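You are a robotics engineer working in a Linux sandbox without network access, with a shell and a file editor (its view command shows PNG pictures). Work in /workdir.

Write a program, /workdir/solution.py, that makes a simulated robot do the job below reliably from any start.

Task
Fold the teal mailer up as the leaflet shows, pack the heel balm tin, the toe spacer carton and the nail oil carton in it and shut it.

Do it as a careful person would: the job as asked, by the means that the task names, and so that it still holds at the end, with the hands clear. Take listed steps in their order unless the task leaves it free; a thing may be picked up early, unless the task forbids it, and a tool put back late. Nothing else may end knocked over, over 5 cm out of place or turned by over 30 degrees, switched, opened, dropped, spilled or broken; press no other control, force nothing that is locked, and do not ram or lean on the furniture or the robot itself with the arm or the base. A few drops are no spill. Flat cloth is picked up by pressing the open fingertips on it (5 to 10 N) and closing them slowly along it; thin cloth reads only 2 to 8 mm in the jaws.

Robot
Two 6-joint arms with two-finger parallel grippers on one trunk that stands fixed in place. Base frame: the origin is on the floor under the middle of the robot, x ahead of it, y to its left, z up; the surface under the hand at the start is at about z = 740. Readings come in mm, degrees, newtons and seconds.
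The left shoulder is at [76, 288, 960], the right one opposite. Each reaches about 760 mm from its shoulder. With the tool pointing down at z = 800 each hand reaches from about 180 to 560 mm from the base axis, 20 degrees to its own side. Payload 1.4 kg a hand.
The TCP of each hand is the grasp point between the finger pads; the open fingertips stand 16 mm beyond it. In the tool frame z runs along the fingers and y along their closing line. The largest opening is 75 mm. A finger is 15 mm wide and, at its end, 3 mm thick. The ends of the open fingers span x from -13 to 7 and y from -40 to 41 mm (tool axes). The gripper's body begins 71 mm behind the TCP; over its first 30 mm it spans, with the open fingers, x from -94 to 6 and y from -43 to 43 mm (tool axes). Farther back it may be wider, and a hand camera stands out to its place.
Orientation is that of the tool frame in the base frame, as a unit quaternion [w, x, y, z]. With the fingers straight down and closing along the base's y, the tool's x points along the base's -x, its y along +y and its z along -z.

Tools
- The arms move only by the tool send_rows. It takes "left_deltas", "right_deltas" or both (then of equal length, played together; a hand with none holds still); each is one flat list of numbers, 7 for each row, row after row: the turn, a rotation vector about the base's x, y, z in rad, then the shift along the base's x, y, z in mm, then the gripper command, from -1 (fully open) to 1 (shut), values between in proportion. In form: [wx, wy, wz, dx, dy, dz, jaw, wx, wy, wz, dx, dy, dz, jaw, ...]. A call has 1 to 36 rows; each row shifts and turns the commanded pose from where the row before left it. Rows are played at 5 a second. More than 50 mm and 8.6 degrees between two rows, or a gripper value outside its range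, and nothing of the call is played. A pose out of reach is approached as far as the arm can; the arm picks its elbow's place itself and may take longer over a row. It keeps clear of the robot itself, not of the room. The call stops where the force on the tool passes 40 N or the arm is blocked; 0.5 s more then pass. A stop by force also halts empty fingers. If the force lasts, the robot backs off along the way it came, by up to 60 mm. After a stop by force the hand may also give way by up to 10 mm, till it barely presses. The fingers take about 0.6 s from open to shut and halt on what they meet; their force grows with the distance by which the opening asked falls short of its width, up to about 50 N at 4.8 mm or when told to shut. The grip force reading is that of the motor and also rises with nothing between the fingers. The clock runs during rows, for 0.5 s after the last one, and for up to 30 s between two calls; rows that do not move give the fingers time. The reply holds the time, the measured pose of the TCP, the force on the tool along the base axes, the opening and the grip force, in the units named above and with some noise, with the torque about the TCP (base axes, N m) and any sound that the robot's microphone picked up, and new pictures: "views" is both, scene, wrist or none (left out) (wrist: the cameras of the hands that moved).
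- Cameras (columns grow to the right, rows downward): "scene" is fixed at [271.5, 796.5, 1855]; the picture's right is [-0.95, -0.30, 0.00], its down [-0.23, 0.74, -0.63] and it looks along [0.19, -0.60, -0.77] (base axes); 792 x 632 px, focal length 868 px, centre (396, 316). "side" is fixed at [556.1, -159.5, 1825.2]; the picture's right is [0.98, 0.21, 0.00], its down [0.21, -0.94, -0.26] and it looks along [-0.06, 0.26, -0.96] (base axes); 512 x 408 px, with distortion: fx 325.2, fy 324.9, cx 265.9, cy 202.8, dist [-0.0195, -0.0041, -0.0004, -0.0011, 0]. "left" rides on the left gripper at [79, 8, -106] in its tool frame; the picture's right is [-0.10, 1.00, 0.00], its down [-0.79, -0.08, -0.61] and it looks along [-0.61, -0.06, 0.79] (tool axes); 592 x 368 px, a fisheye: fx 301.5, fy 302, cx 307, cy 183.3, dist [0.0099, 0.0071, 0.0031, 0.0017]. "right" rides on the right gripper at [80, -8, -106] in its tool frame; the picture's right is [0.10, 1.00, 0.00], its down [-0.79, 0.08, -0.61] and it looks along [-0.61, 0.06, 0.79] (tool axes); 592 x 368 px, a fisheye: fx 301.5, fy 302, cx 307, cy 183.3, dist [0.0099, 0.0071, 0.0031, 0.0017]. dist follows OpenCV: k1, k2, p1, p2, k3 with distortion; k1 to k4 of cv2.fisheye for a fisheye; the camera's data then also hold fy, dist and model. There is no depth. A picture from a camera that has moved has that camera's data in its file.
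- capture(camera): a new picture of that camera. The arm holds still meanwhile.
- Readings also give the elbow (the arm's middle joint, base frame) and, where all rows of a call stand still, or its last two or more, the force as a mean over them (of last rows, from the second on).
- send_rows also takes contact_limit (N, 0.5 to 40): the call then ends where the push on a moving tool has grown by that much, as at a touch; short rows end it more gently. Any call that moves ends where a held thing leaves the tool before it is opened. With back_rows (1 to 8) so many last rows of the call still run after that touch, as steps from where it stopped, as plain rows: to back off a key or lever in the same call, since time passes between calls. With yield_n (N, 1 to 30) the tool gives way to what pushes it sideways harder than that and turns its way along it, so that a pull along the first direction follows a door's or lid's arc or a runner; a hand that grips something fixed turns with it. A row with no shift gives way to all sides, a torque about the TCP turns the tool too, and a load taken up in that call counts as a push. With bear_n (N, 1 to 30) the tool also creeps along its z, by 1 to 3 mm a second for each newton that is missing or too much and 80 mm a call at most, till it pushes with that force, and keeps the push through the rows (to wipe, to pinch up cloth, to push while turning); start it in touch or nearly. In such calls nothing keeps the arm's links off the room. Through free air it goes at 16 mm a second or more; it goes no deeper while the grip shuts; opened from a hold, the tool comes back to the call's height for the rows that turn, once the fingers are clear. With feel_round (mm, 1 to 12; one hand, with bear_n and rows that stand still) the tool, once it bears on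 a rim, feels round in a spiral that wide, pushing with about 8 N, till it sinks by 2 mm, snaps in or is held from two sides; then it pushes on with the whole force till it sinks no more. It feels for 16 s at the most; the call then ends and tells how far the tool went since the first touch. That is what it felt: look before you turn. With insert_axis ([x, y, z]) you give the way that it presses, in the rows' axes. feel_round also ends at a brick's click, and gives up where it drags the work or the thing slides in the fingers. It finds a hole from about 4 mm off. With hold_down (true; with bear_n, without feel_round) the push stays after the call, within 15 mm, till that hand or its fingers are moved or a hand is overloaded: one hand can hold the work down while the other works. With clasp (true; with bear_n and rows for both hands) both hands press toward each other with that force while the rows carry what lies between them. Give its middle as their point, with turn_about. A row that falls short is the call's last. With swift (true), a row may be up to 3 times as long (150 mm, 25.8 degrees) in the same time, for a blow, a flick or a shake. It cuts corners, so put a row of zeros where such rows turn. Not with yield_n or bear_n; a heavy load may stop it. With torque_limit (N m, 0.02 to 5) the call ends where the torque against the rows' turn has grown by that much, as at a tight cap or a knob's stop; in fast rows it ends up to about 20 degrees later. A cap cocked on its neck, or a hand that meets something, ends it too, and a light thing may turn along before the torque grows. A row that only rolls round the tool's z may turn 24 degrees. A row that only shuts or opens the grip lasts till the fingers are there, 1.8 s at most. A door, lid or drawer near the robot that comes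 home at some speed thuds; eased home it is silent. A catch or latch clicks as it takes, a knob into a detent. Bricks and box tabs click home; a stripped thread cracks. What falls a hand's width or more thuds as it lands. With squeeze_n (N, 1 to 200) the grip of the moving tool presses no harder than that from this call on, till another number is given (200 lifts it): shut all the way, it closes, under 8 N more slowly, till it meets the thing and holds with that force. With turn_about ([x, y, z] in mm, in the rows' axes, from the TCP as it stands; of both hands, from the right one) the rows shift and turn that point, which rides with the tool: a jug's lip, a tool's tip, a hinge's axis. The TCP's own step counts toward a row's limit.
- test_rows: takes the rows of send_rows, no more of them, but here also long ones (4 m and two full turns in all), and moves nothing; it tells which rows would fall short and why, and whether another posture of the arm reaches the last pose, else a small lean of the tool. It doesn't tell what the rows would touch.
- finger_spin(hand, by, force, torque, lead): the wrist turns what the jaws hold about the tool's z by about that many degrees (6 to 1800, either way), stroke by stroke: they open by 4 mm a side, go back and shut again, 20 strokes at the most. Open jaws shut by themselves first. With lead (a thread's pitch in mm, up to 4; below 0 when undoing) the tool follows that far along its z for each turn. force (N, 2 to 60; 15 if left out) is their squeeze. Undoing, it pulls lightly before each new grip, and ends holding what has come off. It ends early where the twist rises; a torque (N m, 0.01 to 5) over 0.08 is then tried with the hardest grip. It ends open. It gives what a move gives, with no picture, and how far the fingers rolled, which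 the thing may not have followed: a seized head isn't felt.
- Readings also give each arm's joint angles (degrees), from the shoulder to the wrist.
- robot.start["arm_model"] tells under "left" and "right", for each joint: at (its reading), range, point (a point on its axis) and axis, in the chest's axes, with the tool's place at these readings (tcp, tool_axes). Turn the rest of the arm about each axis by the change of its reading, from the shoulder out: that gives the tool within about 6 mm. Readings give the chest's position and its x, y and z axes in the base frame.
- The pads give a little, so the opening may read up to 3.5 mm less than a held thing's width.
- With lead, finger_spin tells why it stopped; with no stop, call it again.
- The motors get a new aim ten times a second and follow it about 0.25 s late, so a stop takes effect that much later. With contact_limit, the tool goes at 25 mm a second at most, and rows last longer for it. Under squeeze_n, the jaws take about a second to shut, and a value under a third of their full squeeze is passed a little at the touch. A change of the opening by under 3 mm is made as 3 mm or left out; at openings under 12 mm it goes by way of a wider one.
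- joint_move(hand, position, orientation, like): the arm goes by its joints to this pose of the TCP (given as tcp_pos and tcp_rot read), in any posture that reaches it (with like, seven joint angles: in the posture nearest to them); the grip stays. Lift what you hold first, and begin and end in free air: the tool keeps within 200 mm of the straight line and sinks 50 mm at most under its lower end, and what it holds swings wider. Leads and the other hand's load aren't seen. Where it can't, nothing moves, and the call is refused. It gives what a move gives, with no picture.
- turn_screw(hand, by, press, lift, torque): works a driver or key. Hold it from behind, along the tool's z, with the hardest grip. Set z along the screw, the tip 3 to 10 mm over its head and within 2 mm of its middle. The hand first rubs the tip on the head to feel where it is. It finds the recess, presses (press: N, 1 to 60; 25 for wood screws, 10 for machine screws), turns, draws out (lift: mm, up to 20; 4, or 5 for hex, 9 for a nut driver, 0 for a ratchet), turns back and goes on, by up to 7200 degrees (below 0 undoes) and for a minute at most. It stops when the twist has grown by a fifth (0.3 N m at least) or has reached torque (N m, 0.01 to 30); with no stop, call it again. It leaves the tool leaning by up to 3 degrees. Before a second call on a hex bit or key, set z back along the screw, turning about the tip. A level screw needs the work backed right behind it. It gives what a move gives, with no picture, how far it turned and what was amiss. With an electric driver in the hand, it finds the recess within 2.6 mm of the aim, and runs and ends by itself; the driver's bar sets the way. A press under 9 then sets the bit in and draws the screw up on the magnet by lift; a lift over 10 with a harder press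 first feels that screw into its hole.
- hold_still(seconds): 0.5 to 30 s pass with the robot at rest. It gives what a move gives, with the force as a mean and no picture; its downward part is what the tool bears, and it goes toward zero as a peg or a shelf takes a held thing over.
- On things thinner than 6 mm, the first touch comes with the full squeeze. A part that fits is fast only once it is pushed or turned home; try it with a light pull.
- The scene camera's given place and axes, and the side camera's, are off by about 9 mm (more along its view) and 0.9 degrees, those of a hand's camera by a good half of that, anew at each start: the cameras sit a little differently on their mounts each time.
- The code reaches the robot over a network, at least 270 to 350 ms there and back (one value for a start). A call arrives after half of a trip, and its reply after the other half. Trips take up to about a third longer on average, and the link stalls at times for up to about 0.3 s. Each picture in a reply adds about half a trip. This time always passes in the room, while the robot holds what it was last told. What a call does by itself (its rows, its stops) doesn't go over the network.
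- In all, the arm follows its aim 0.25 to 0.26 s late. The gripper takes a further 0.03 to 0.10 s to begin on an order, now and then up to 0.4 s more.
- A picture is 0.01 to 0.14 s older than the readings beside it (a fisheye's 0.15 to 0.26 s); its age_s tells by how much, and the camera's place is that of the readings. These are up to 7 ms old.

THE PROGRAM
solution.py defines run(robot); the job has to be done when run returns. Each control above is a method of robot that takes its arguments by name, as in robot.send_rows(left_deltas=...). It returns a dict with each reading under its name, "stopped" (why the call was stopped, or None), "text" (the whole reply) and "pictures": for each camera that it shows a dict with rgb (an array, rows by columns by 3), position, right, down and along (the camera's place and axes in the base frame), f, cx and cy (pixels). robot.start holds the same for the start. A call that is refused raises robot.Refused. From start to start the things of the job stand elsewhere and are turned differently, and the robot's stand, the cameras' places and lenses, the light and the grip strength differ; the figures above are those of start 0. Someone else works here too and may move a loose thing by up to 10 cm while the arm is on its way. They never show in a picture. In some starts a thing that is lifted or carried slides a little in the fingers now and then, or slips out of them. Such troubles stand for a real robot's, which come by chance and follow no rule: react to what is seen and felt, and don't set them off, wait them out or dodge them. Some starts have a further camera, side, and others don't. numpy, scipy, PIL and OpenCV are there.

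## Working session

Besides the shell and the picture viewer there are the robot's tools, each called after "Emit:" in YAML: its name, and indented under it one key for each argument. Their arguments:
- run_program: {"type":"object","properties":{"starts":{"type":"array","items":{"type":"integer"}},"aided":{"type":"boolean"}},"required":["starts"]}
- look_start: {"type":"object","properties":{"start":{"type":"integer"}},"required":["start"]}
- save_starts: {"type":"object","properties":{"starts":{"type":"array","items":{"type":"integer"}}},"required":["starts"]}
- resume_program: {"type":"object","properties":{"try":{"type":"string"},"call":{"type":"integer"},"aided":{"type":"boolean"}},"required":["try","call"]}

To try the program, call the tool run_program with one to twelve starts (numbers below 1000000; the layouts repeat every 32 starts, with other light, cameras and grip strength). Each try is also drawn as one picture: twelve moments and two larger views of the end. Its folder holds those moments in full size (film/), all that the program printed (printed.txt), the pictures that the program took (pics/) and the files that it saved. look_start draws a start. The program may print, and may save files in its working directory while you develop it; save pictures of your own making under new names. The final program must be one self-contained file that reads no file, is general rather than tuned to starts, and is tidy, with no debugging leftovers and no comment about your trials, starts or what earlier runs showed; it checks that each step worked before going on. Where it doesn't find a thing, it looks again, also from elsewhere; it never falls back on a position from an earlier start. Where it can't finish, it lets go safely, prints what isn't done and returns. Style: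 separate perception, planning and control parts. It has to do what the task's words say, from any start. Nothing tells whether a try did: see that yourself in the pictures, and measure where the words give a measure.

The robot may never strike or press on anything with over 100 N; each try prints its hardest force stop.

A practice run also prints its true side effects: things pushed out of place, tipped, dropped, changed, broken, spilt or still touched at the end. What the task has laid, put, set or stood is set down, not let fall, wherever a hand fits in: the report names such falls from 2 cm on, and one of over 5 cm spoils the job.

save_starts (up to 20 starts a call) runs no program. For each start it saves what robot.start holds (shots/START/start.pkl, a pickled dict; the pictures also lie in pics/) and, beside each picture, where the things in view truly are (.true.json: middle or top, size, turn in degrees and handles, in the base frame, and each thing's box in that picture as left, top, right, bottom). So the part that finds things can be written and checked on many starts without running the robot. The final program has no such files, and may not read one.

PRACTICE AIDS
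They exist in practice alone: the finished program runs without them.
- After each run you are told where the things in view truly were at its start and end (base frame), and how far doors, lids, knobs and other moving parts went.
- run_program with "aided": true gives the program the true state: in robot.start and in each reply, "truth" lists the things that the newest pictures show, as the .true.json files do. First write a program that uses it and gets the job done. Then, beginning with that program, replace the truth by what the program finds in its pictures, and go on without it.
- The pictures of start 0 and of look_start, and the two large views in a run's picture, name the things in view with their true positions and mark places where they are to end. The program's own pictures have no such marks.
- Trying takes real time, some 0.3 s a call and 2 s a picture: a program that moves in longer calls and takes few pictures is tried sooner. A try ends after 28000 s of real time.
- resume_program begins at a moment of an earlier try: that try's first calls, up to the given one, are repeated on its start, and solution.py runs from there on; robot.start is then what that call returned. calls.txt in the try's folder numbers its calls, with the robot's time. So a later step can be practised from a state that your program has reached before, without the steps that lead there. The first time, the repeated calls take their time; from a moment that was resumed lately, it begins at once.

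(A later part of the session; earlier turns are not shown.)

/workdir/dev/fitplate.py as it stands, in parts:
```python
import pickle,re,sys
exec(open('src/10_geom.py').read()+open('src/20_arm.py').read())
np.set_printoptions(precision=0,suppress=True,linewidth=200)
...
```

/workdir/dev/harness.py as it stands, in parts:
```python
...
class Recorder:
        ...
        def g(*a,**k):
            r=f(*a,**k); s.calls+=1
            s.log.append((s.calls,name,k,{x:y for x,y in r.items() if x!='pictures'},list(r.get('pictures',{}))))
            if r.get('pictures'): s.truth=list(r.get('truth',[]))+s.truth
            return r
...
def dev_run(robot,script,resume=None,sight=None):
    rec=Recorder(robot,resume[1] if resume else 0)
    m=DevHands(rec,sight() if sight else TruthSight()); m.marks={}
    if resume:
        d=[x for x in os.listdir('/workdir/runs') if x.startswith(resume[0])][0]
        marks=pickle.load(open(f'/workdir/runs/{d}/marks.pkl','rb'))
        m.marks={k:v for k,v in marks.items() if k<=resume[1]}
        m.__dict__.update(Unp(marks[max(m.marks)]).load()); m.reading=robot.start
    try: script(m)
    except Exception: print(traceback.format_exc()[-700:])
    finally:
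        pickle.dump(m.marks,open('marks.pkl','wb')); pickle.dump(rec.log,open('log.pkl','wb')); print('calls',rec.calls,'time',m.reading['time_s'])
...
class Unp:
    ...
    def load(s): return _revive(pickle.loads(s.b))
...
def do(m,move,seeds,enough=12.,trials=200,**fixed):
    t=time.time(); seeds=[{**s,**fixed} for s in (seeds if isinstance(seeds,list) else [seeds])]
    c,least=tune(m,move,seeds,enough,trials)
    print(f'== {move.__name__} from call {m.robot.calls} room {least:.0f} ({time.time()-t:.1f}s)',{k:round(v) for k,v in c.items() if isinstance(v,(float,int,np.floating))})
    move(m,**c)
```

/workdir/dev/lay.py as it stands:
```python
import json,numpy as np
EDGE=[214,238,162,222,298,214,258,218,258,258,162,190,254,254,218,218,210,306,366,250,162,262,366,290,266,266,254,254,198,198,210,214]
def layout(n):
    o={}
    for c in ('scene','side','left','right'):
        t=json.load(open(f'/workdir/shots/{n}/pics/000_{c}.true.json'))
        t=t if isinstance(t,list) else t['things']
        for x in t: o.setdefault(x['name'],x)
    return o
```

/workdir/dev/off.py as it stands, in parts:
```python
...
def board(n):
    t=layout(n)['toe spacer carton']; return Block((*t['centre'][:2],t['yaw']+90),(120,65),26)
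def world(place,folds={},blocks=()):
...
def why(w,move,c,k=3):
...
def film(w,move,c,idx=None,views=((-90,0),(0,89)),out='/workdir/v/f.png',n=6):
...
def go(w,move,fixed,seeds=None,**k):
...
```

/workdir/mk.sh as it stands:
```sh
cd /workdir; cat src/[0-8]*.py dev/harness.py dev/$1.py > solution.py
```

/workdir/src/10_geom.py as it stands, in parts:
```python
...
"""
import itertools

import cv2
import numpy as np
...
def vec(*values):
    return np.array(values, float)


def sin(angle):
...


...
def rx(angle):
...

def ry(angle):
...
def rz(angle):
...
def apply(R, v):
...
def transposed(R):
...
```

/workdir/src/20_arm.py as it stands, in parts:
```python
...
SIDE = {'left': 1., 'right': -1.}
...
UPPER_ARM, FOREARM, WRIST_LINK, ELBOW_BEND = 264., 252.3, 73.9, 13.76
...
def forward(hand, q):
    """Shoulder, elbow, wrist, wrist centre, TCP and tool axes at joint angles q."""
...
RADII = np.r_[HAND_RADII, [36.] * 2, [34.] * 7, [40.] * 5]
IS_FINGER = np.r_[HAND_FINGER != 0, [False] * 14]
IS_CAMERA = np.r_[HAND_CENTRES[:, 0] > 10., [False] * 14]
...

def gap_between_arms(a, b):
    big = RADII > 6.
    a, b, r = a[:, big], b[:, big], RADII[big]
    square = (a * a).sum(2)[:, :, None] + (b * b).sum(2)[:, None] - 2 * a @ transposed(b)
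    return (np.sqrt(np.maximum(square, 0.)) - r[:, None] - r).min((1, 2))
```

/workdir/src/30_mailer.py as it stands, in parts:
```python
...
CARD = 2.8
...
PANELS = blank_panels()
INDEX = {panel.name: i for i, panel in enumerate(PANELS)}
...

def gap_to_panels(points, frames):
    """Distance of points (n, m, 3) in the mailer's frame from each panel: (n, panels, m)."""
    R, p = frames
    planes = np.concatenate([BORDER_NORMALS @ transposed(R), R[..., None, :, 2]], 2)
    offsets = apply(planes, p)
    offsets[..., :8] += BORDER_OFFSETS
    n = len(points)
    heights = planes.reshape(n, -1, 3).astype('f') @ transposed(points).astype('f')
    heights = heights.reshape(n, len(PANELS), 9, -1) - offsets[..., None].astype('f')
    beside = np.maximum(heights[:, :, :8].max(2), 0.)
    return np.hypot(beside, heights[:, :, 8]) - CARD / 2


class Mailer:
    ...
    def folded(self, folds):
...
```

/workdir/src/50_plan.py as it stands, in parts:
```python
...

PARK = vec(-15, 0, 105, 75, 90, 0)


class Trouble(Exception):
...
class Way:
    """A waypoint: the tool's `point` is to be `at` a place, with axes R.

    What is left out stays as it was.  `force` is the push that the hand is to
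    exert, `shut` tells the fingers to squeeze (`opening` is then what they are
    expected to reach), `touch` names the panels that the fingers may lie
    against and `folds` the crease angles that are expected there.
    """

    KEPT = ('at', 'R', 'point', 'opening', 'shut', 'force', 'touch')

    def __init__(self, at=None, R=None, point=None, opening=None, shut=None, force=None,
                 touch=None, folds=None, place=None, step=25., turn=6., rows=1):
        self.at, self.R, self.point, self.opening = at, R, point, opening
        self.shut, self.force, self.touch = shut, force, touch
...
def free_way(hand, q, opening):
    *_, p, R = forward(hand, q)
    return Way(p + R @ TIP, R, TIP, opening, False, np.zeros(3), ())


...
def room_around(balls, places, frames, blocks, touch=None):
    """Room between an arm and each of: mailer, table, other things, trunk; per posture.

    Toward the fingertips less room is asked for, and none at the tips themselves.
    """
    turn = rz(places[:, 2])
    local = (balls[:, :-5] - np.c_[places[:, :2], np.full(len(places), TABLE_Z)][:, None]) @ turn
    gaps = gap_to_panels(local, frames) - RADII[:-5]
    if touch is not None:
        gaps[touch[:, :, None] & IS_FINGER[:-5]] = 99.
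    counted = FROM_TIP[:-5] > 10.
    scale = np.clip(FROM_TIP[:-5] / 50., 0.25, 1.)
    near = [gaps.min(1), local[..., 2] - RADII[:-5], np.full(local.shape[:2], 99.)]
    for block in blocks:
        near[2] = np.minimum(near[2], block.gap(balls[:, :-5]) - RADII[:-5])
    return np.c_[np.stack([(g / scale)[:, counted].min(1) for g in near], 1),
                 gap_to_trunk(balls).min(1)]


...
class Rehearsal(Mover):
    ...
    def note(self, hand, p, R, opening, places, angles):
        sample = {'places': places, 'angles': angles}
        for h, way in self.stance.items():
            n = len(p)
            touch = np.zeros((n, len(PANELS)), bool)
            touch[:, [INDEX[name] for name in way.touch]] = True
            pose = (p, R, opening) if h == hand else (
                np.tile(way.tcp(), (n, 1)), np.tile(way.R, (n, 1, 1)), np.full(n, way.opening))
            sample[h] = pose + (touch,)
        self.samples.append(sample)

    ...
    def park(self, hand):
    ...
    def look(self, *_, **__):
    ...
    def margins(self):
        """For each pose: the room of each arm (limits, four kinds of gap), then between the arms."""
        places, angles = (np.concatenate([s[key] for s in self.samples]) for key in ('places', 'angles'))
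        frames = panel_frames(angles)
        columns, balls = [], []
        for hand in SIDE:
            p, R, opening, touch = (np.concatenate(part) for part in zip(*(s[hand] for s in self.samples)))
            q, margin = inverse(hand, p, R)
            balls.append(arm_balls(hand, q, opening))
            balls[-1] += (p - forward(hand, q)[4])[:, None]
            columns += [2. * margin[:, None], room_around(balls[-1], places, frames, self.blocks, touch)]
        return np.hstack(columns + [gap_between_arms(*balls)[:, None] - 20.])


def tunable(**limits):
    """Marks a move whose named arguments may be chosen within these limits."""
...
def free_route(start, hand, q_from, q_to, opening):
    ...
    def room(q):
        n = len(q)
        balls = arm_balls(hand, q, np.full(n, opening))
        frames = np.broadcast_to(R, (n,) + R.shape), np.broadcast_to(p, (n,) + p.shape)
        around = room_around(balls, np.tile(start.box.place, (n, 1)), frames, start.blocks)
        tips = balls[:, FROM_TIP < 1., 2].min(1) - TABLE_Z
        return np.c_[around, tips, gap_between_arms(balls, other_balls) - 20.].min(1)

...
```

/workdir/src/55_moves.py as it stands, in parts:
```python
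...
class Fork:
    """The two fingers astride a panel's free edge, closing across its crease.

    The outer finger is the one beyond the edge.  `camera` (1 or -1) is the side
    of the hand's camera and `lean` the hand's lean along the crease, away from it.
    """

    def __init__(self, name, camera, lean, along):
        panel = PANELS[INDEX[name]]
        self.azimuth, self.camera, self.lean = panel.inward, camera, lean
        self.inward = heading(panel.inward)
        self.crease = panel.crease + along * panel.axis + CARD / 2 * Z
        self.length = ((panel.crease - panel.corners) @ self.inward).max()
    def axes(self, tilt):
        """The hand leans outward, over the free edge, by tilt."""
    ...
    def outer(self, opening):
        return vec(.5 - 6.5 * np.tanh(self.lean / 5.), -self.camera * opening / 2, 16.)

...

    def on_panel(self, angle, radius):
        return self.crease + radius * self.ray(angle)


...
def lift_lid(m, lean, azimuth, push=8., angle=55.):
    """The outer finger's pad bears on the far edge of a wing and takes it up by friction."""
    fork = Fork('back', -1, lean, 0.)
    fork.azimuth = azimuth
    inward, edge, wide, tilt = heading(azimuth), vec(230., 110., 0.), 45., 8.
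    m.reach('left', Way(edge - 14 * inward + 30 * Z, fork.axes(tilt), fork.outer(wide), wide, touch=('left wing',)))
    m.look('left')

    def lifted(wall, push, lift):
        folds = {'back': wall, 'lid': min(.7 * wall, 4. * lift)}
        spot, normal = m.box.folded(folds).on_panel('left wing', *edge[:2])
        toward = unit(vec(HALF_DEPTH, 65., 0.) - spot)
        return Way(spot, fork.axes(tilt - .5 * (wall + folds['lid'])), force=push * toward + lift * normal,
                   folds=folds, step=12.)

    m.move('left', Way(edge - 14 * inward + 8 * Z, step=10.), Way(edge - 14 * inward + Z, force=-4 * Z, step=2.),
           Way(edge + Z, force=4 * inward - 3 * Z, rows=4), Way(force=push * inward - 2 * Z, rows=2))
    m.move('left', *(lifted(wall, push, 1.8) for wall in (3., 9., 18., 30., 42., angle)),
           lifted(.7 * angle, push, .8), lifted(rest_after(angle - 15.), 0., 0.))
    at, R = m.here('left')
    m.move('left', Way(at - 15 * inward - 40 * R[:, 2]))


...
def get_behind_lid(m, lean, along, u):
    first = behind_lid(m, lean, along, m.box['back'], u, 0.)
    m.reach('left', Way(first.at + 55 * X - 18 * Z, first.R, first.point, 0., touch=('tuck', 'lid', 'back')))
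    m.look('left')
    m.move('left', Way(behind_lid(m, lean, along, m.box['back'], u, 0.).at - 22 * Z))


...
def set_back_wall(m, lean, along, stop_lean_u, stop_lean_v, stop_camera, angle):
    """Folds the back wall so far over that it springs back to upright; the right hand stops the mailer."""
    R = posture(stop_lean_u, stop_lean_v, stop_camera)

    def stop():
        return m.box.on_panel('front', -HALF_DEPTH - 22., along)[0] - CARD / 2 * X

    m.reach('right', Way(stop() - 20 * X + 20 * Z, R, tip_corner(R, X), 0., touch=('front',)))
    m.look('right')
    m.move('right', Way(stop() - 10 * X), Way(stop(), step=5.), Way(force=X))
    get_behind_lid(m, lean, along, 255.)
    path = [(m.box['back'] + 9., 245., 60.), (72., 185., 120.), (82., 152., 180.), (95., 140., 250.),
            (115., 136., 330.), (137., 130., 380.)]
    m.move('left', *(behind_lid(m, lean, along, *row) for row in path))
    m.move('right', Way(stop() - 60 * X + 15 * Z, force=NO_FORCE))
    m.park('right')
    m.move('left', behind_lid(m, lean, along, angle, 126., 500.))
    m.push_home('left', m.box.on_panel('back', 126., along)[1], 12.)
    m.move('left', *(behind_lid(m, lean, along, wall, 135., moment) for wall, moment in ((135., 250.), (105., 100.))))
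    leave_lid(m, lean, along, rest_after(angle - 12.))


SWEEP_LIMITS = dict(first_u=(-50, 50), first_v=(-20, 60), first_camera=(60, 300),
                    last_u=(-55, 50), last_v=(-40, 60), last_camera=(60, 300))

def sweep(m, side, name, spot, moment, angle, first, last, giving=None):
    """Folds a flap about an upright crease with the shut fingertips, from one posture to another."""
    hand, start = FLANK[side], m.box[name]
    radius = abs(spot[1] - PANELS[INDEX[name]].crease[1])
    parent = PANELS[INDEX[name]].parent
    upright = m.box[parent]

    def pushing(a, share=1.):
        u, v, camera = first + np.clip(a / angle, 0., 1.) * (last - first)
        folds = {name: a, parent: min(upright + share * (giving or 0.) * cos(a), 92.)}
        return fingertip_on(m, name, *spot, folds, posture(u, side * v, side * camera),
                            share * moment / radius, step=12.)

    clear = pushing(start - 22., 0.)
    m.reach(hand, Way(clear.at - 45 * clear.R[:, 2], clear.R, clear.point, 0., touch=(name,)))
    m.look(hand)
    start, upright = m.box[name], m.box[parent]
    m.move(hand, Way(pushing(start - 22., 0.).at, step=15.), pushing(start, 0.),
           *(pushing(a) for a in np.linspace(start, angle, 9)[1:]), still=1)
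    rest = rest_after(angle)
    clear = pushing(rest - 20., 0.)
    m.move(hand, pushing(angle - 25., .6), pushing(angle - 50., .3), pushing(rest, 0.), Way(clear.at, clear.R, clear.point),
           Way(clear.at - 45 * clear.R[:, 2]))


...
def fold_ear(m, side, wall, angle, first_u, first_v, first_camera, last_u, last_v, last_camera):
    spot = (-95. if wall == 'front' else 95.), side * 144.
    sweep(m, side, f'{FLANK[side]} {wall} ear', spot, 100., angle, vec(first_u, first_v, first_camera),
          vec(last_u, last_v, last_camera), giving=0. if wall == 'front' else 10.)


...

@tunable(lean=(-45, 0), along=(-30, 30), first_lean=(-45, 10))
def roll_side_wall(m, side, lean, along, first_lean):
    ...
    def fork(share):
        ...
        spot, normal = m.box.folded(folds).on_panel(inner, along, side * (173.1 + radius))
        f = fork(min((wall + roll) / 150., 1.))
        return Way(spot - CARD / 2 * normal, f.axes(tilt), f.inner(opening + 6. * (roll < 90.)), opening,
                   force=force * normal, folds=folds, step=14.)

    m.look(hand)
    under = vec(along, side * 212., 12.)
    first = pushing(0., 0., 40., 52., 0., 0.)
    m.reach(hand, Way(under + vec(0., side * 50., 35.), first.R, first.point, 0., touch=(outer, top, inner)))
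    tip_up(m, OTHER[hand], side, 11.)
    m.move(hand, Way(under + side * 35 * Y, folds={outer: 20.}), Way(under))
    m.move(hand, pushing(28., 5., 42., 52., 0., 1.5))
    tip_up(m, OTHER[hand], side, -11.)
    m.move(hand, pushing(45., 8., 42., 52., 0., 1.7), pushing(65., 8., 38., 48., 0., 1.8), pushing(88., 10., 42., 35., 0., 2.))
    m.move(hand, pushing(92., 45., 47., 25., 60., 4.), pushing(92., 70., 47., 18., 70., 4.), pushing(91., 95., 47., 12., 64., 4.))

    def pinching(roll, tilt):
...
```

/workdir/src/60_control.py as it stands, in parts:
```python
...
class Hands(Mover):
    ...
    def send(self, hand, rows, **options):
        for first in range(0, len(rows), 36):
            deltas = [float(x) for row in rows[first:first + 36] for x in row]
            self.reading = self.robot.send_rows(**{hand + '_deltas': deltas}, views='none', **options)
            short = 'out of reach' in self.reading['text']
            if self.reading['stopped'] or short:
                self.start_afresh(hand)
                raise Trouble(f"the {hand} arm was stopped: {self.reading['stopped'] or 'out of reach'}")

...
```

```bash
cd /workdir && python3 - <<'EOF'
import re
s=open('src/50_plan.py').read()
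s=s.replace("gap_between_arms(*balls)[:, None] - 20.","gap_between_arms(*balls)[:, None] - ARM_GAP").replace("gap_between_arms(balls, other_balls) - 20.","gap_between_arms(balls, other_balls) - ARM_GAP")
s=s.replace("PARK = vec(-15, 0, 105, 75, 90, 0)\n","PARK = vec(-15, 0, 105, 75, 90, 0)\nARM_GAP = 50.\n")
open('src/50_plan.py','w').write(s)
s=open('src/55_moves.py').read()
s=s.replace("clear.R, clear.point, 0., touch=(name,)))\n    m.look(hand)\n    start, upright","clear.R, clear.point, 0.))\n    m.look(hand)\n    start, upright")
open('src/55_moves.py','w').write(s)
s=open('src/60_control.py').read()
s=s.replace("""            short = 'out of reach' in self.reading['text']
""","""            short = any(float(mm) > 8. for mm in re.findall(r'short by ([\\d.]+) mm', self.reading['text']))
""")
open('src/60_control.py','w').write(s)
s=open('src/10_geom.py').read()
s=s.replace("import itertools\n","import itertools\nimport re\n")
open('src/10_geom.py','w').write(s)
EOF
cat > /tmp/a.py <<'EOF'
exec(open('dev/off.py').read())
for ba,be in ((85,-26),(75,-5)):
    w=world((363,64,0),{'front':75,'back':ba,'left back ear':be,'right back ear':be},[board(0)])
    w=go(w,hold,dict(hand='left',camera=1,route=[]),[dict(lean=-30,along=65,tilt=11)])
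    w=go(w,fold_ear,dict(side=-1,wall='front',angle=166),n=60,trials=200)
    w0=w
    w=go(w,fold_ear,dict(side=-1,wall='back',angle=166),n=100,trials=300); 
    if ba==85: film(w0,fold_ear,go.c,views=((90,0),(0,89)),n=5)
    w=go(w,roll_side_wall,dict(side=-1))
EOF
python3 /tmp/a.py
```

```text
hold dict(lean=0, along=70, tilt=10, hand='left', camera=1) 24 Lbox=24@4/13 Rik=26@0/13 Ltrunk=33@2/13
fold_ear dict(first_u=13, first_v=31, first_camera=128, last_u=-17, last_v=60, last_camera=191, side=-1, wall='front', angle=166) -9 Rbox=-9@5/18 arms=14@11/18 Lbox=24@0/18
fold_ear dict(first_u=16, first_v=39, first_camera=271, last_u=-51, last_v=50, last_camera=186, side=-1, wall='back', angle=166) -7 Rbox=-7@3/29 Rtab=5@18/29 Rblk=14@2/29
roll_side_wall dict(lean=-1, along=3, first_lean=-4, side=-1) -13 arms=-13@18/28 Rbox=-12@23/28 Rblk=-2@3/28
hold dict(lean=0, along=70, tilt=10, hand='left', camera=1) 24 Lbox=24@4/13 Rik=26@0/13 Ltrunk=33@2/13
fold_ear dict(first_u=-15, first_v=52, first_camera=87, last_u=-9, last_v=60, last_camera=183, side=-1, wall='front', angle=166) -3 Rbox=-3@3/21 Rtrunk=2@0/21 Rik=13@0/21
fold_ear dict(first_u=-6, first_v=44, first_camera=275, last_u=-39, last_v=46, last_camera=149, side=-1, wall='back', angle=166) -7 Rbox=-7@3/29 Rtab=7@3/29 Rik=12@2/29
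roll_side_wall dict(lean=0, along=4, first_lean=10, side=-1) -13 Rbox=-13@21/28 arms=-13@18/28 Lbox=11@1/28
```

```bash
cd /workdir && python3 - <<'EOF'
s=open('src/30_mailer.py').read()
s=s.replace('''def gap_to_panels(points, frames):
    """Distance of points (n, m, 3) in the mailer's frame from each panel: (n, panels, m)."""''','''def offsets_from_panels(points, frames):
    """How far points (n, m, 3) lie beside each panel, and how far before its inner face."""''')
s=s.replace('''    beside = np.maximum(heights[:, :, :8].max(2), 0.)
    return np.hypot(beside, heights[:, :, 8]) - CARD / 2
''','''    return np.maximum(heights[:, :, :8].max(2), 0.), heights[:, :, 8]
''')
open('src/30_mailer.py','w').write(s)
s=open('src/50_plan.py').read()
s=s.replace('''    gaps = gap_to_panels(local, frames) - RADII[:-5]
    if touch is not None:
        gaps[touch[:, :, None] & IS_FINGER[:-5]] = 99.
''','''    beside, before = offsets_from_panels(local, frames)
    gaps = np.hypot(beside, before) - CARD / 2 - RADII[:-5]
    if touch is not None:
        pose, panel = np.nonzero(touch)
        behind = np.where((beside[pose, panel] < 1.) & (touch[pose, panel] == FROM_OUTSIDE)[:, None],
                          7. - before[pose, panel] - RADII[:-5], 99.)
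        gaps[pose, panel] = np.where(IS_FINGER[:-5], behind, gaps[pose, panel])
''')
s=s.replace('''            touch = np.zeros((n, len(PANELS)), bool)
            touch[:, [INDEX[name] for name in way.touch]] = True
''','''            touch = np.zeros((n, len(PANELS)), int)
            for name, how in way.touch.items():
                touch[:, INDEX[name]] = how
''')
s=s.replace("np.zeros(3), ())","np.zeros(3), {})").replace("ARM_GAP = 50.\n","ARM_GAP = 50.\nANYHOW, FROM_OUTSIDE = 1, 2\n")
s=s.replace("`touch` names the panels that the fingers may lie\n    against and","`touch` tells which panels the fingers may lie\n    against, and how, and")
open('src/50_plan.py','w').write(s)
s=open('src/55_moves.py').read()
s=s.replace("touch=(name,)","touch={name: ANYHOW}").replace("touch=('left wing',)","touch={'left wing': ANYHOW}").replace("touch=('tuck', 'lid', 'back')","touch=dict.fromkeys(('tuck', 'lid', 'back'), ANYHOW)").replace("touch=('front',)","touch={'front': ANYHOW}").replace("touch=(outer, top, inner)","touch=dict.fromkeys((outer, top, inner), ANYHOW)")
s=s.replace("clear.R, clear.point, 0.))\n    m.look(hand)\n    start, upright","clear.R, clear.point, 0., touch={name: FROM_OUTSIDE}))\n    m.look(hand)\n    start, upright")
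open('src/55_moves.py','w').write(s)
s=open('dev/harness.py').read()
s=s.replace("m.reading=robot.start\n","m.reading=robot.start\n        for w in m.stance.values(): w.touch=w.touch if isinstance(w.touch,dict) else dict.fromkeys(w.touch,1)\n")
open('dev/harness.py','w').write(s)
EOF
cat > /tmp/a.py <<'EOF'
exec(open('dev/off.py').read())
for ba,be in ((85,-26),(75,-5)):
    w=world((363,64,0),{'front':75,'back':ba,'left back ear':be,'right back ear':be},[board(0)])
    if ba==85:
      for cam in (1,-1):
        for lean in (-30,-15,15,30): print(cam,lean,why(w,hold,dict(hand='left',camera=cam,route=[],lean=lean,along=65,tilt=11)))
    w=go(w,hold,dict(hand='left',camera=1,route=[]),[dict(lean=-30,along=65,tilt=11)])
    w=go(w,fold_ear,dict(side=-1,wall='front',angle=166),n=60,trials=200)
    w0=w
    w=go(w,fold_ear,dict(side=-1,wall='back',angle=166),n=100,trials=300); 
    if ba==85: film(w0,fold_ear,go.c,views=((90,0),(0,89)),n=5)
EOF
python3 /tmp/a.py
```

```text
1 -30 Lbox=-16@11/13 Ltab=23@7/13 Rik=26@0/13
1 -15 Lbox=14@11/13 Rik=26@0/13 Ltrunk=31@1/13
1 15 Lbox=10@11/13 Rik=26@0/13 Ltrunk=31@2/13
1 30 Lbox=3@4/13 Rik=26@0/13 Ltrunk=31@1/13
-1 -30 Lbox=-0@10/13 Ltab=23@3/13 Rik=26@0/13
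-1 -15 Lbox=-0@10/13 Lik=14@0/13 Rik=26@0/13
-1 15 Lik=-36@0/13 Lbox=6@4/13 Rik=26@0/13
-1 30 Lik=-59@0/13 Lbox=8@11/13 Rik=26@0/13
hold dict(lean=0, along=70, tilt=10, hand='left', camera=1) 24 Lbox=24@4/13 Rik=26@0/13 Ltrunk=33@2/13
fold_ear dict(first_u=-9, first_v=23, first_camera=250, last_u=11, last_v=41, last_camera=229, side=-1, wall='front', angle=166) 10 arms=10@11/18 Rbox=12@11/18 Rtab=15@11/18
fold_ear dict(first_u=16, first_v=36, first_camera=251, last_u=-49, last_v=53, last_camera=196, side=-1, wall='back', angle=166) 3 Rbox=3@12/19 Rik=14@11/19 Rblk=16@3/19
hold dict(lean=0, along=70, tilt=10, hand='left', camera=1) 24 Lbox=24@4/13 Rik=26@0/13 Ltrunk=33@2/13
fold_ear dict(first_u=-10, first_v=23, first_camera=249, last_u=-3, last_v=58, last_camera=179, side=-1, wall='front', angle=166) 11 Rbox=11@11/18 arms=13@11/18 Rtrunk=19@0/18
fold_ear dict(first_u=-21, first_v=60, first_camera=185, last_u=-39, last_v=46, last_camera=165, side=-1, wall='back', angle=166) 9 Rbox=9@3/18 arms=15@11/18 Rtab=17@11/18
```

```bash
cd /workdir && python3 - <<'EOF'
s=open('src/55_moves.py').read()
s=s.replace("spot = (-95. if wall == 'front' else 95.), side * 144.","spot = (-98. if wall == 'front' else 98.), side * 145.")
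s=s.replace("first_v=(-20, 60)","first_v=(-20, 65)").replace("last_v=(-40, 60)","last_v=(-40, 65)")
open('src/55_moves.py','w').write(s)
EOF
cat > /tmp/a.py <<'EOF'
exec(open('dev/off.py').read())
for ba,be in ((88,-26),(78,-5)):
    w=world((363,64,0),{'front':75,'back':ba,'left back ear':be,'right back ear':be},[board(0)])
    w=go(w,hold,dict(hand='left',camera=1,route=[]),[dict(lean=-12,along=70,tilt=11)],enough=12)
    w0=w
    for sd in (1,2): w=go(w0,fold_ear,dict(side=-1,wall='back',angle=166),n=100,trials=300,seed=sd); 
    if ba==88: film(w0,fold_ear,go.c,views=((90,0),(0,89)),n=5)
    w0=w
    for sd in (1,2): w=go(w0,fold_ear,dict(side=-1,wall='front',angle=166),n=60,trials=200,seed=sd)
EOF
python3 /tmp/a.py
```

```text
hold dict(lean=-12, along=70, tilt=11, hand='left', camera=1) 20 Lbox=20@11/13 Rik=26@0/13 Ltrunk=31@1/13
fold_ear dict(first_u=-3, first_v=62, first_camera=99, last_u=-24, last_v=53, last_camera=122, side=-1, wall='back', angle=166) -2 Rbox=-2@6/18 arms=1@11/18 Rtab=3@6/18
fold_ear dict(first_u=-6, first_v=36, first_camera=214, last_u=-12, last_v=52, last_camera=258, side=-1, wall='back', angle=166) -1 Rbox=-1@11/18 Rik=5@11/18 arms=6@10/18
fold_ear dict(first_u=13, first_v=30, first_camera=268, last_u=12, last_v=49, last_camera=257, side=-1, wall='front', angle=166) -8 arms=-8@11/18 Rbox=-2@11/18 Rtab=1@11/18
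fold_ear dict(first_u=-16, first_v=50, first_camera=119, last_u=-13, last_v=59, last_camera=241, side=-1, wall='front', angle=166) -8 arms=-8@19/30 Rbox=-6@19/30 Rtab=-3@19/30
hold dict(lean=-12, along=70, tilt=11, hand='left', camera=1) 20 Lbox=20@11/13 Rik=26@0/13 Ltrunk=31@1/13
fold_ear dict(first_u=-27, first_v=63, first_camera=172, last_u=-11, last_v=53, last_camera=100, side=-1, wall='back', angle=166) 6 Rbox=6@3/18 arms=10@12/18 Rtab=18@7/18
fold_ear dict(first_u=1, first_v=34, first_camera=253, last_u=-10, last_v=46, last_camera=260, side=-1, wall='back', angle=166) 2 Rbox=2@11/18 Rik=7@11/18 arms=10@12/18
fold_ear dict(first_u=-13, first_v=55, first_camera=97, last_u=-15, last_v=65, last_camera=223, side=-1, wall='front', angle=166) -8 arms=-8@19/30 Rbox=-3@19/30 Rtab=-0@19/30
fold_ear dict(first_u=-9, first_v=54, first_camera=117, last_u=-11, last_v=57, last_camera=243, side=-1, wall='front', angle=166) -8 arms=-8@19/30 Rbox=-5@19/30 Rtab=-2@19/30
```

View /workdir/v/f.png

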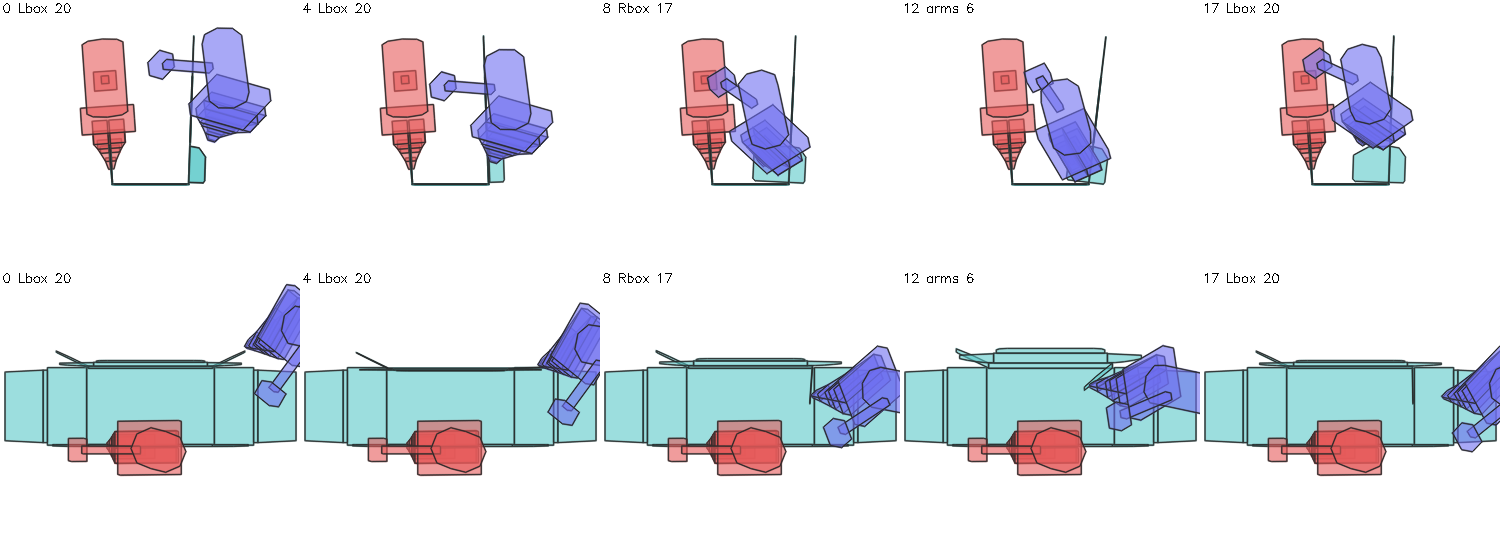

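```bash
cd /workdir && cat > /tmp/a.py <<'EOF'
exec(open('dev/off.py').read())
S=pickle.load(open('/tmp/S.pkl','rb'))
from scipy.optimize import least_squares
QL=np.array([s[0] for s in S]);QR=np.array([s[2] for s in S]);hit=np.array([s[4] for s in S])>0
keep=hit|(np.arange(len(S))%1==0); QL,QR,hit=QL[keep],QR[keep],hit[keep]
def frames(hand,q):
    s=SIDE[hand]; start,elbow,wrist,centre,p,R=forward(hand,q); q=q.T
    sw=rz(-s*q[0]); pit=sw@ry(q[1]+q[2]+q[3])
    return [(R,p),(pit@rx(s*(90-q[4])),centre),(pit,wrist),(sw@ry(q[1]+q[2]-ELBOW_BEND),wrist)]
A,B=frames('left',QL),frames('right',QR)
REL=[[(transposed(a[0])@b[0],apply(transposed(a[0]),b[1]-a[1])) for b in B] for a in A]
def boxd(lo1,hi1,lo2,hi2,R,t):
    y=np.tile((lo2+hi2)/2,(len(t),1))
    for i in range(14):
        x=np.clip(apply(R,y)+t,lo1,hi1); y=np.clip(apply(transposed(R),x-t),lo2,hi2)
    return np.linalg.norm(x-apply(R,y)-t,axis=1)
def gap(x,arg=False):
    b=x[:24].reshape(4,2,3)
    D=np.array([boxd(*b[i],*b[j],*REL[i][j]) for i in range(4) for j in range(4)])
    return D.argmin(0) if arg else D.min(0)-x[24]
base=np.r_[-80,-30,-130,-10,30,-70, -25,-25,-20,25,25,50, -30,-25,-20,30,25,80, -25,-25,-250,25,25,10, 50.]
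rng=np.random.default_rng(0); best=[]
from collections import Counter
for t in range(8):
    x0=base+np.r_[rng.normal(0,18,24),0]*(t>0)
    def res(x): g=gap(x); return np.r_[np.where(hit,g,np.minimum(g,0)),.02*(x-base)]
    f=least_squares(res,x0,loss='soft_l1',f_scale=4,max_nfev=25,x_scale=5,diff_step=1e-3); g=gap(f.x)
    print(round(f.cost),f.x.round(),np.percentile(g[hit],[0,5,25,50,75,95,100]).round(),g[~hit].min().round(),flush=True)
EOF
timeout 500 python3 /tmp/a.py
```

```text
9 [-106.  -53. -135.   95.   45.    5.  -24.   13.  -12.  -47.   10.   50. -155.  -41.   -9.   -7.   24.  105.  -32.  -68. -250.   21.   33.    0.    0.] [-0. -0. -0. -0. -0. -0.  0.] -0.0
9 [ -54.  -25. -113.   35.    4.   57.  -45.  -32.  -20.   31.   37.   60. -170. -102.  -28.   32.   43.  101.  -25.  -25. -250.   25.   25.   10.    0.] [-0. -0. -0. -0. -0. -0.  0.] -0.0
5397 [ -75.  -40.  -82.   16.   27.  -66.  -71.   -3.   14.    2.   -3.   25.  -79.  -20.   16.  -10.    4.   79.    3.  -12. -239.  -20.   21.    4.   40.] [-21. -13.  -3.   2.  10.  40.  69.] -23.0
12 [ -85.  -86.  -86.  125.   32.   -1.  -61.    7.   20.   23.    6.    1. -120.  -41.  -49.   51.   15.  131.   -7.   -9. -257.    2.   23.    7.    0.] [-0. -0. -0. -0. -0.  0.  1.] -0.0
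7 [ -86.  -68. -137.   61.   41.  -29. -100.  -84.   -7.    2.   14.   88. -122.  -78.  -34.   44.   64.   98.   -2.  -19. -227.   30.   -4.   23.    0.] [-0. -0. -0. -0. -0. -0.  0.] -0.0
8 [ -87.  -44. -105.   52.   46.  -24. -131.  -55.  -62.   -4.   86.   67.   -0.   -9.  -24.   37.   32.   92. -106.  -41. -246.   31.   15.   64.    0.] [-0. -0. -0. -0. -0. -0.  0.] -0.0
8 [ -66.  -51. -120.   57.   65.  -24. -151.  -77.  -22.    9.   42.   68.  -54.  -59.  -71.   32.   10.   36.   -9.   -6. -229.   27.   33.   19.    0.] [-0. -0. -0. -0. -0. -0.  1.] -0.0
571 [ -99.  -62.  -91.   54.   47.  -39.  -15.   -7.  -81.    4.  -13.   32. -111.  -46.  -18.    0.   20.  110.  -24.  -28. -244.   30.   37.    6.   -0.] [ 0.  0.  0.  0.  0. 10. 32.] 0.0
```

```bash
cd /workdir && sed -i 's/D.min(0)-x\[24\]/D.min(0)-25/; s/for t in range(8):/for t in range(6):/; s/x0=base+np.r_\[rng.normal(0,18,24),0\]\*(t>0)/x0=base+np.r_[rng.normal(0,12,24),0]*(t>0); x0[12]=-110*(t%2)-30; x0[6]=-100*(1-t%2)-30/' /tmp/a.py && timeout 560 python3 /tmp/a.py
```

```text
6043 [ -78.  -38.  -66.   17.   32.  -55. -130.   -6.  -35.   34.  -28.   12.  -27.  -80.   20. -202. -102.   20.   46.  -18. -369.  -60.  -27.    6.   50.] [-25. -25.  -5.   1.  11.  24.  56.] -25.0
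7811 [ -70.   -6. -246.  -79.  -15.  -24.   74. -116.  -21. -135.  -96. -111.  -53.  -83.  104.  -77.   27.   96.   15.   51.  -95.  232.   22.   94.   50.] [-25. -19.  -8.   0.   7.  49.  87.] -25.0
7578 [  11.  -12. -176.    0.  -27.  133. -107.  -61.   22.   68.   -8.   39.   -0.   15.   11.   46.    1.   -2.    3.  -44. -240. -126.    8.   80.   50.] [-25. -25.  -6.   1.  13.  34.  50.] -25.0
5693 [ -53.  -27. -101.   16.   11.  -24.   11.   -3.   83.  -40.   10.  105. -111.  -32.   54.    9.  -11.   96.  -13.    3. -251.   -4.    2.   18.   50.] [-25. -23.  -5.   1.   9.  34.  69.] -25.0
4475 [ -81.  -44.  -82.   34.   26.  -70.  -82.  -22.  -20.  -82.   20.   23.  -62.  -19.  -16. -221.   27.  -24.  -17.  -56. -274.  -52.   22.   49.   50.] [-25. -16.  -3.   1.   8.  21.  62.] -23.0
8829 [  23.  161.  -23.  -75.   13.   61.  -33. -100.  -29.  -31.    7.  -75.  -36.   -1.  -48.   26.   67.  116.  231.   52. -254. -146.   52.  159.   50.] [-25. -20.  -8.   2.  13.  48.  80.] -25.0
```

```bash
cd /workdir && python3 - <<'EOF'
s=open('src/20_arm.py').read()
s=s.replace('''def gap_between_arms(a, b):
    big = RADII > 6.
    a, b, r = a[:, big], b[:, big], RADII[big]
''','''def gap_between_arms(a, b):
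    """Room between the arms beyond what the robot itself insists on."""
    big = RADII > 6.
    a, b, r = a[:, big], b[:, big], (RADII + np.where(IS_CAMERA, 4., 22.))[big]
''')
open('src/20_arm.py','w').write(s)
s=open('src/50_plan.py').read()
s=s.replace(" - ARM_GAP","").replace("ARM_GAP = 50.\n","")
open('src/50_plan.py','w').write(s)
EOF
cat > /tmp/a.py <<'EOF'
exec(open('dev/off.py').read())
for h in (dict(camera=1,lean=-12,along=70,tilt=11),dict(camera=-1,lean=5,along=50,tilt=11)):
    w=world((363,64,0),{'front':75,'back':85,'left back ear':-15,'right back ear':-15},[board(0)])
    w=go(w,hold,dict(hand='left',route=[]),[h],enough=12)
    w0=w
    for sd in (1,2): w=go(w0,fold_ear,dict(side=-1,wall='front',angle=158),n=100,trials=200,seed=sd)
    w0=w
    for sd in (1,2,3): w=go(w0,fold_ear,dict(side=-1,wall='back',angle=158),n=100,trials=300,seed=sd); 
    w=go(w,roll_side_wall,dict(side=-1))
EOF
python3 /tmp/a.py
```

```text
hold dict(camera=1, lean=-12, along=70, tilt=11, hand='left') 20 Lbox=20@11/13 Rik=26@0/13 Ltrunk=31@1/13
fold_ear dict(first_u=-12, first_v=52, first_camera=93, last_u=-15, last_v=65, last_camera=216, side=-1, wall='front', angle=158) 0 arms=-0@19/30 Rbox=5@19/30 Rtab=8@19/30
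fold_ear dict(first_u=-11, first_v=53, first_camera=109, last_u=-16, last_v=65, last_camera=215, side=-1, wall='front', angle=158) 0 arms=-0@11/21 Rbox=5@11/21 Rtab=8@11/21
fold_ear dict(first_u=1, first_v=37, first_camera=207, last_u=-18, last_v=47, last_camera=253, side=-1, wall='back', angle=158) 9 Rbox=9@11/18 arms=13@11/18 Rik=14@11/18
fold_ear dict(first_u=-1, first_v=39, first_camera=204, last_u=-18, last_v=47, last_camera=254, side=-1, wall='back', angle=158) 9 Rbox=9@11/18 Rik=12@11/18 arms=14@11/18
fold_ear dict(first_u=0, first_v=64, first_camera=135, last_u=-19, last_v=49, last_camera=254, side=-1, wall='back', angle=158) 9 Rbox=9@18/28 Rik=12@18/28 Rtab=15@18/28
roll_side_wall dict(lean=-12, along=22, first_lean=-5, side=-1) -14 Rbox=-14@17/28 Lbox=-2@17/28 Rblk=-2@3/28
hold dict(camera=-1, lean=-24, along=53, tilt=5, hand='left') 0 Lbox=-0@10/13 Lik=21@0/13 Rik=26@0/13
fold_ear dict(first_u=-8, first_v=23, first_camera=254, last_u=-10, last_v=10, last_camera=224, side=-1, wall='front', angle=158) 0 Lbox=-0@0/18 Rbox=14@11/18 Rtrunk=23@0/18
fold_ear dict(first_u=-10, first_v=17, first_camera=250, last_u=-1, last_v=54, last_camera=216, side=-1, wall='front', angle=158) 0 Lbox=-0@0/18 Rbox=13@11/18 Rtab=19@11/18
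fold_ear dict(first_u=-4, first_v=47, first_camera=198, last_u=-30, last_v=21, last_camera=253, side=-1, wall='back', angle=158) 0 Lbox=-0@0/18 Rbox=16@13/18 Rik=19@11/18
fold_ear dict(first_u=-7, first_v=43, first_camera=213, last_u=-41, last_v=0, last_camera=238, side=-1, wall='back', angle=158) 0 Lbox=-0@0/18 Rbox=14@3/18 Lik=23@0/18
fold_ear dict(first_u=-3, first_v=48, first_camera=192, last_u=-29, last_v=23, last_camera=254, side=-1, wall='back', angle=158) 0 Lbox=-0@0/18 Rbox=17@13/18 Rik=17@11/18
roll_side_wall dict(lean=0, along=-30, first_lean=10, side=-1) -6 Rbox=-6@23/28 Lbox=-1@1/28 Lik=23@9/28
```

```bash
cd /workdir && python3 - <<'EOF'
s=open('src/55_moves.py').read()
s=s.replace("touch=dict.fromkeys((outer, top, inner), ANYHOW)","touch=dict.fromkeys((outer, top, inner, hand + ' front ear', hand + ' back ear'), ANYHOW)")
s=s.replace("""fork.axes(slant), fork.outer(wide), wide, touch={name: ANYHOW}))""","""fork.axes(slant), fork.outer(wide), wide, touch=dict.fromkeys(m.box.in_line(name), ANYHOW)))""")
open('src/55_moves.py','w').write(s)
s=open('src/30_mailer.py').read()
s=s.replace('''    def on_panel(self''','''    def in_line(self, name):
        """A panel and those of its flaps that are not yet folded."""
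        return [name] + [p.name for p in PANELS if p.parent == name and abs(self[p.name]) < 20.]

    def on_panel(self''')
open('src/30_mailer.py','w').write(s)
EOF
cat > /tmp/a.py <<'EOF'
exec(open('dev/off.py').read())
E={f'{a} {b} ear':88 for a in ('left','right') for b in ('front','back')}
for h in (dict(camera=1,lean=-12,along=70,tilt=11),dict(camera=-1,lean=0,along=45,tilt=11)):
    w=world((363,64,0),{'front':75,'back':85,**E},[board(0)])
    w=go(w,hold,dict(hand='left',route=[]),[h],enough=12)
    w0=w
    for sd in (1,2): w=go(w0,roll_side_wall,dict(side=-1),seed=sd)
film(w0,roll_side_wall,go.c,views=((0,0),(90,0)),idx=[3,8,12,15,18,23])
EOF
python3 /tmp/a.py
```

```text
hold dict(camera=1, lean=-12, along=70, tilt=11, hand='left') 20 Lbox=20@11/13 Rik=26@0/13 Ltrunk=31@1/13
roll_side_wall dict(lean=-9, along=30, first_lean=-1, side=-1) -13 Rbox=-13@18/28 Lbox=-2@17/28 Rblk=1@3/28
roll_side_wall dict(lean=-9, along=30, first_lean=7, side=-1) -13 Rbox=-13@18/28 Lbox=-2@17/28 Rblk=6@3/28
hold dict(camera=-1, lean=-4, along=59, tilt=5, hand='left') -5 Lbox=-5@4/13 Lik=-2@0/13 Rik=26@0/13
roll_side_wall dict(lean=0, along=-30, first_lean=10, side=-1) -7 Lbox=-7@1/28 Lik=1@0/28 Rbox=3@23/28
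roll_side_wall dict(lean=0, along=-30, first_lean=10, side=-1) -7 Lbox=-7@1/28 Lik=1@0/28 Rbox=3@23/28
```

View /workdir/v/f.png

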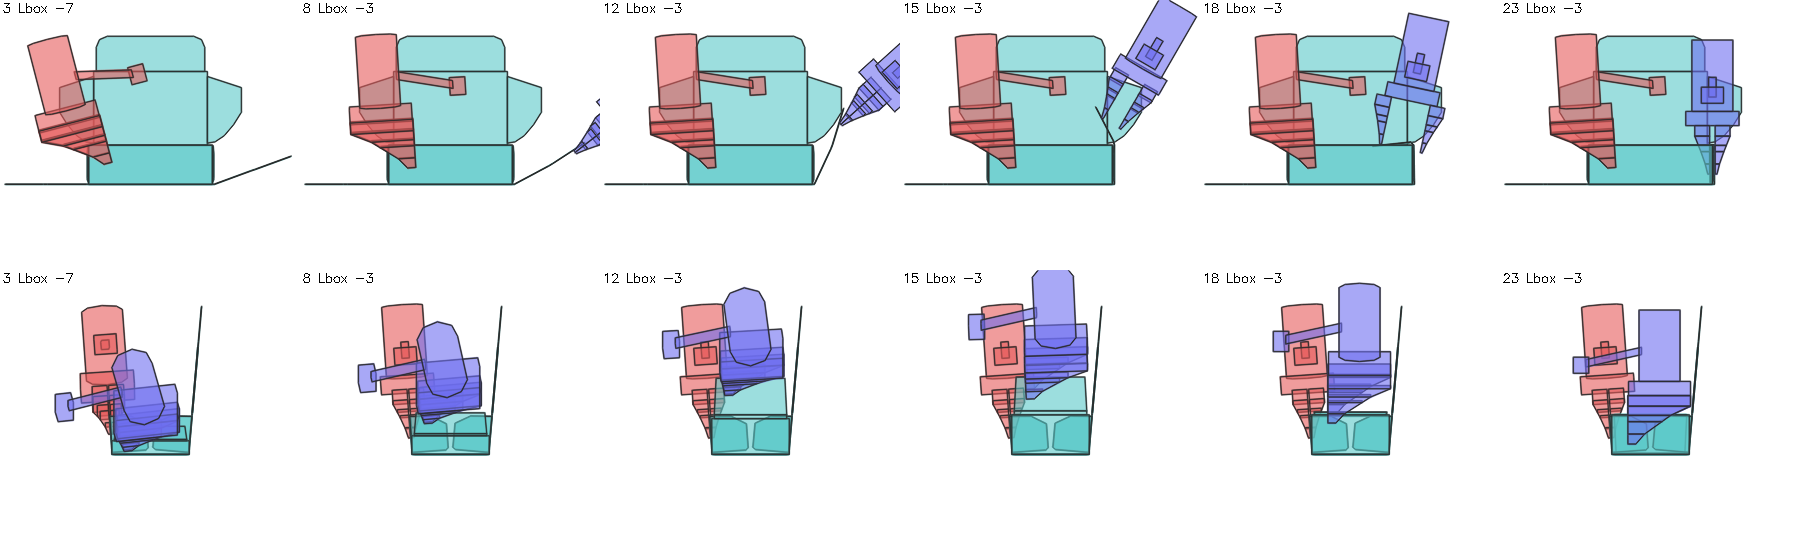

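```bash
cd /workdir && cat > /tmp/a.py <<'EOF'
exec(open('dev/off.py').read())
np.set_printoptions(precision=2)
for name in ('front','right outer'):
  for cam in (1,-1):
    f=Fork(name,cam,20,30); R=f.axes(0); print(name,cam,'camera dir',R[:,0],'up the hand',-R[:,2],'crease',f.crease,'outer finger',R@f.outer(40))
EOF
python3 /tmp/a.py
```

```text
front 1 camera dir [ 0.    0.94 -0.34] up the hand [-0.    0.34  0.94] crease [-61.5  30.    1.4] outer finger [-20.   -11.11 -12.98]
front -1 camera dir [-0.   -0.94 -0.34] up the hand [-0.   -0.34  0.94] crease [-61.5  30.    1.4] outer finger [-20.    11.11 -12.98]
right outer 1 camera dir [-0.94  0.   -0.34] up the hand [-0.34  0.    0.94] crease [ -30.  -103.     1.4] outer finger [ 11.11 -20.   -12.98]
right outer -1 camera dir [ 0.94 -0.   -0.34] up the hand [ 0.34 -0.    0.94] crease [ -30.  -103.     1.4] outer finger [-11.11 -20.   -12.98]
```

```bash
cd /workdir && python3 - <<'EOF'
s=open('src/55_moves.py').read()
s=s.replace("the hand's lean along the crease, away from it.","the hand's lean along the crease, toward it.").replace("vec(.5 - 6.5 * np.tanh(self.lean / 5.)","vec(.5 + 6.5 * np.tanh(self.lean / 5.)")
s=s.replace("@tunable(lean=(-45, 0), along=(-30, 30), first_lean=(-45, 10))","@tunable(lean=(0, 45), along=(-25, 25), first_lean=(-10, 45))")
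open('src/55_moves.py','w').write(s)
EOF
cat > /tmp/a.py <<'EOF'
exec(open('dev/off.py').read())
E={f'{a} {b} ear':88 for a in ('left','right') for b in ('front','back')}
w=world((363,64,0),{'front':75,'back':85,**E},[board(0)])
for lean in (10,20,30,40): print(lean,[why(w,hold,dict(hand='left',camera=1,route=[],lean=lean,along=a,tilt=11),1) for a in (40,50,60,70)])
for h in (dict(camera=1,lean=25,along=50,tilt=11),):
    w=go(w,hold,dict(hand='left',route=[]),[h],enough=12)
    w0=w
    for sd in (1,2): w=go(w0,roll_side_wall,dict(side=-1),seed=sd)
    w=world((363,64,0),{'front':75,'back':85,'left back ear':-15,'right back ear':-15},[board(0)])
    w=go(w,hold,dict(hand='left',route=[]),[{**h,'along':65,'lean':30}],enough=12)
    w0=w
    for sd in (1,2): w=go(w0,fold_ear,dict(side=-1,wall='front',angle=158),n=100,trials=200,seed=sd)
    w0=w
    for sd in (1,2,3): w=go(w0,fold_ear,dict(side=-1,wall='back',angle=158),n=100,trials=300,seed=sd); 
EOF
python3 /tmp/a.py
```

```text
10 ['Rik=26@0/13', 'Rik=26@0/13', 'Rik=26@0/13', 'Lbox=24@11/13']
20 ['Rik=26@0/13', 'Rik=26@0/13', 'Lbox=25@11/13', 'Lbox=16@11/13']
30 ['Rik=26@0/13', 'Lbox=24@11/13', 'Lbox=16@11/13', 'Lbox=8@8/13']
40 ['Lbox=22@11/13', 'Lbox=14@11/13', 'Lbox=7@11/13', 'Lbox=0@7/13']
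hold dict(camera=1, lean=25, along=50, tilt=11, hand='left') 26 Rik=26@0/13 Lbox=29@11/13 Ltrunk=31@7/13
roll_side_wall dict(lean=32, along=15, first_lean=38, side=-1) 0 arms=-0@18/28 Rbox=4@23/28 Lbox=20@1/28
roll_side_wall dict(lean=38, along=25, first_lean=39, side=-1) -2 arms=-2@26/28 Rbox=5@23/28 Lbox=20@1/28
hold dict(camera=1, lean=30, along=65, tilt=11, hand='left') 26 Rik=26@0/13 Ltrunk=30@7/13 Lbox=35@11/13
fold_ear dict(first_u=-9, first_v=50, first_camera=95, last_u=-1, last_v=44, last_camera=128, side=-1, wall='front', angle=158) 16 Rbox=16@11/18 Rtrunk=18@0/18 arms=21@11/18
fold_ear dict(first_u=-7, first_v=50, first_camera=91, last_u=-15, last_v=29, last_camera=160, side=-1, wall='front', angle=158) 14 Rbox=14@11/18 Rtrunk=22@0/18 arms=24@11/18
fold_ear dict(first_u=-2, first_v=57, first_camera=178, last_u=-26, last_v=32, last_camera=253, side=-1, wall='back', angle=158) 14 Rbox=14@12/18 Rik=19@11/18 arms=24@11/18
fold_ear dict(first_u=-2, first_v=41, first_camera=213, last_u=-26, last_v=30, last_camera=252, side=-1, wall='back', angle=158) 15 Rbox=15@11/18 Rik=20@11/18 arms=20@11/18
fold_ear dict(first_u=-3, first_v=50, first_camera=192, last_u=-27, last_v=33, last_camera=250, side=-1, wall='back', angle=158) 14 Rbox=14@12/18 arms=23@11/18 Rik=23@11/18
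```

```bash
cd /workdir && cat > dev/t1.py <<'EOF'
def route(a,b,bulge=0,n=6):
    a,b=vec(*a),vec(*b); return [a+(b-a)*s+vec(0,bulge*np.sin(np.pi*s),0) for s in np.arange(1,n+1)/n]
def ear(*v): return dict(zip(SWEEP_LIMITS,v))
def script(m):
    m.verbose=False
    do(m,hold,dict(lean=28,along=63,tilt=11),enough=8,hand='left',camera=1,route=route(m.box.place,(370,70,0),20))
    m.look('left')
    m.verbose=True; m.snap=('scene',)
    do(m,fold_ear,[ear(-9,50,95,-1,44,128)],enough=10,side=-1,wall='front',angle=158)
    do(m,fold_ear,[ear(-2,45,205,-26,30,252)],enough=10,side=-1,wall='back',angle=160)
    m.park('right'); m.look('right')
def run(robot): dev_run(robot,script,('023',112))
EOF
sh mk.sh t1 && python3 dev/fake.py 0 | grep ==
```

```text
== hold from call 112 room 18 (0.0s) {'lean': 13, 'along': 63, 'tilt': 11, 'camera': 1}
== fold_ear from call 120 room 6 (1.5s) {'first_u': 4, 'first_v': 42, 'first_camera': 66, 'last_u': -11, 'last_v': 59, 'last_camera': 136, 'side': -1, 'angle': 158}
== fold_ear from call 127 room 9 (1.5s) {'first_u': 0, 'first_v': 54, 'first_camera': 172, 'last_u': -23, 'last_v': 42, 'last_camera': 253, 'side': -1, 'angle': 160}
```

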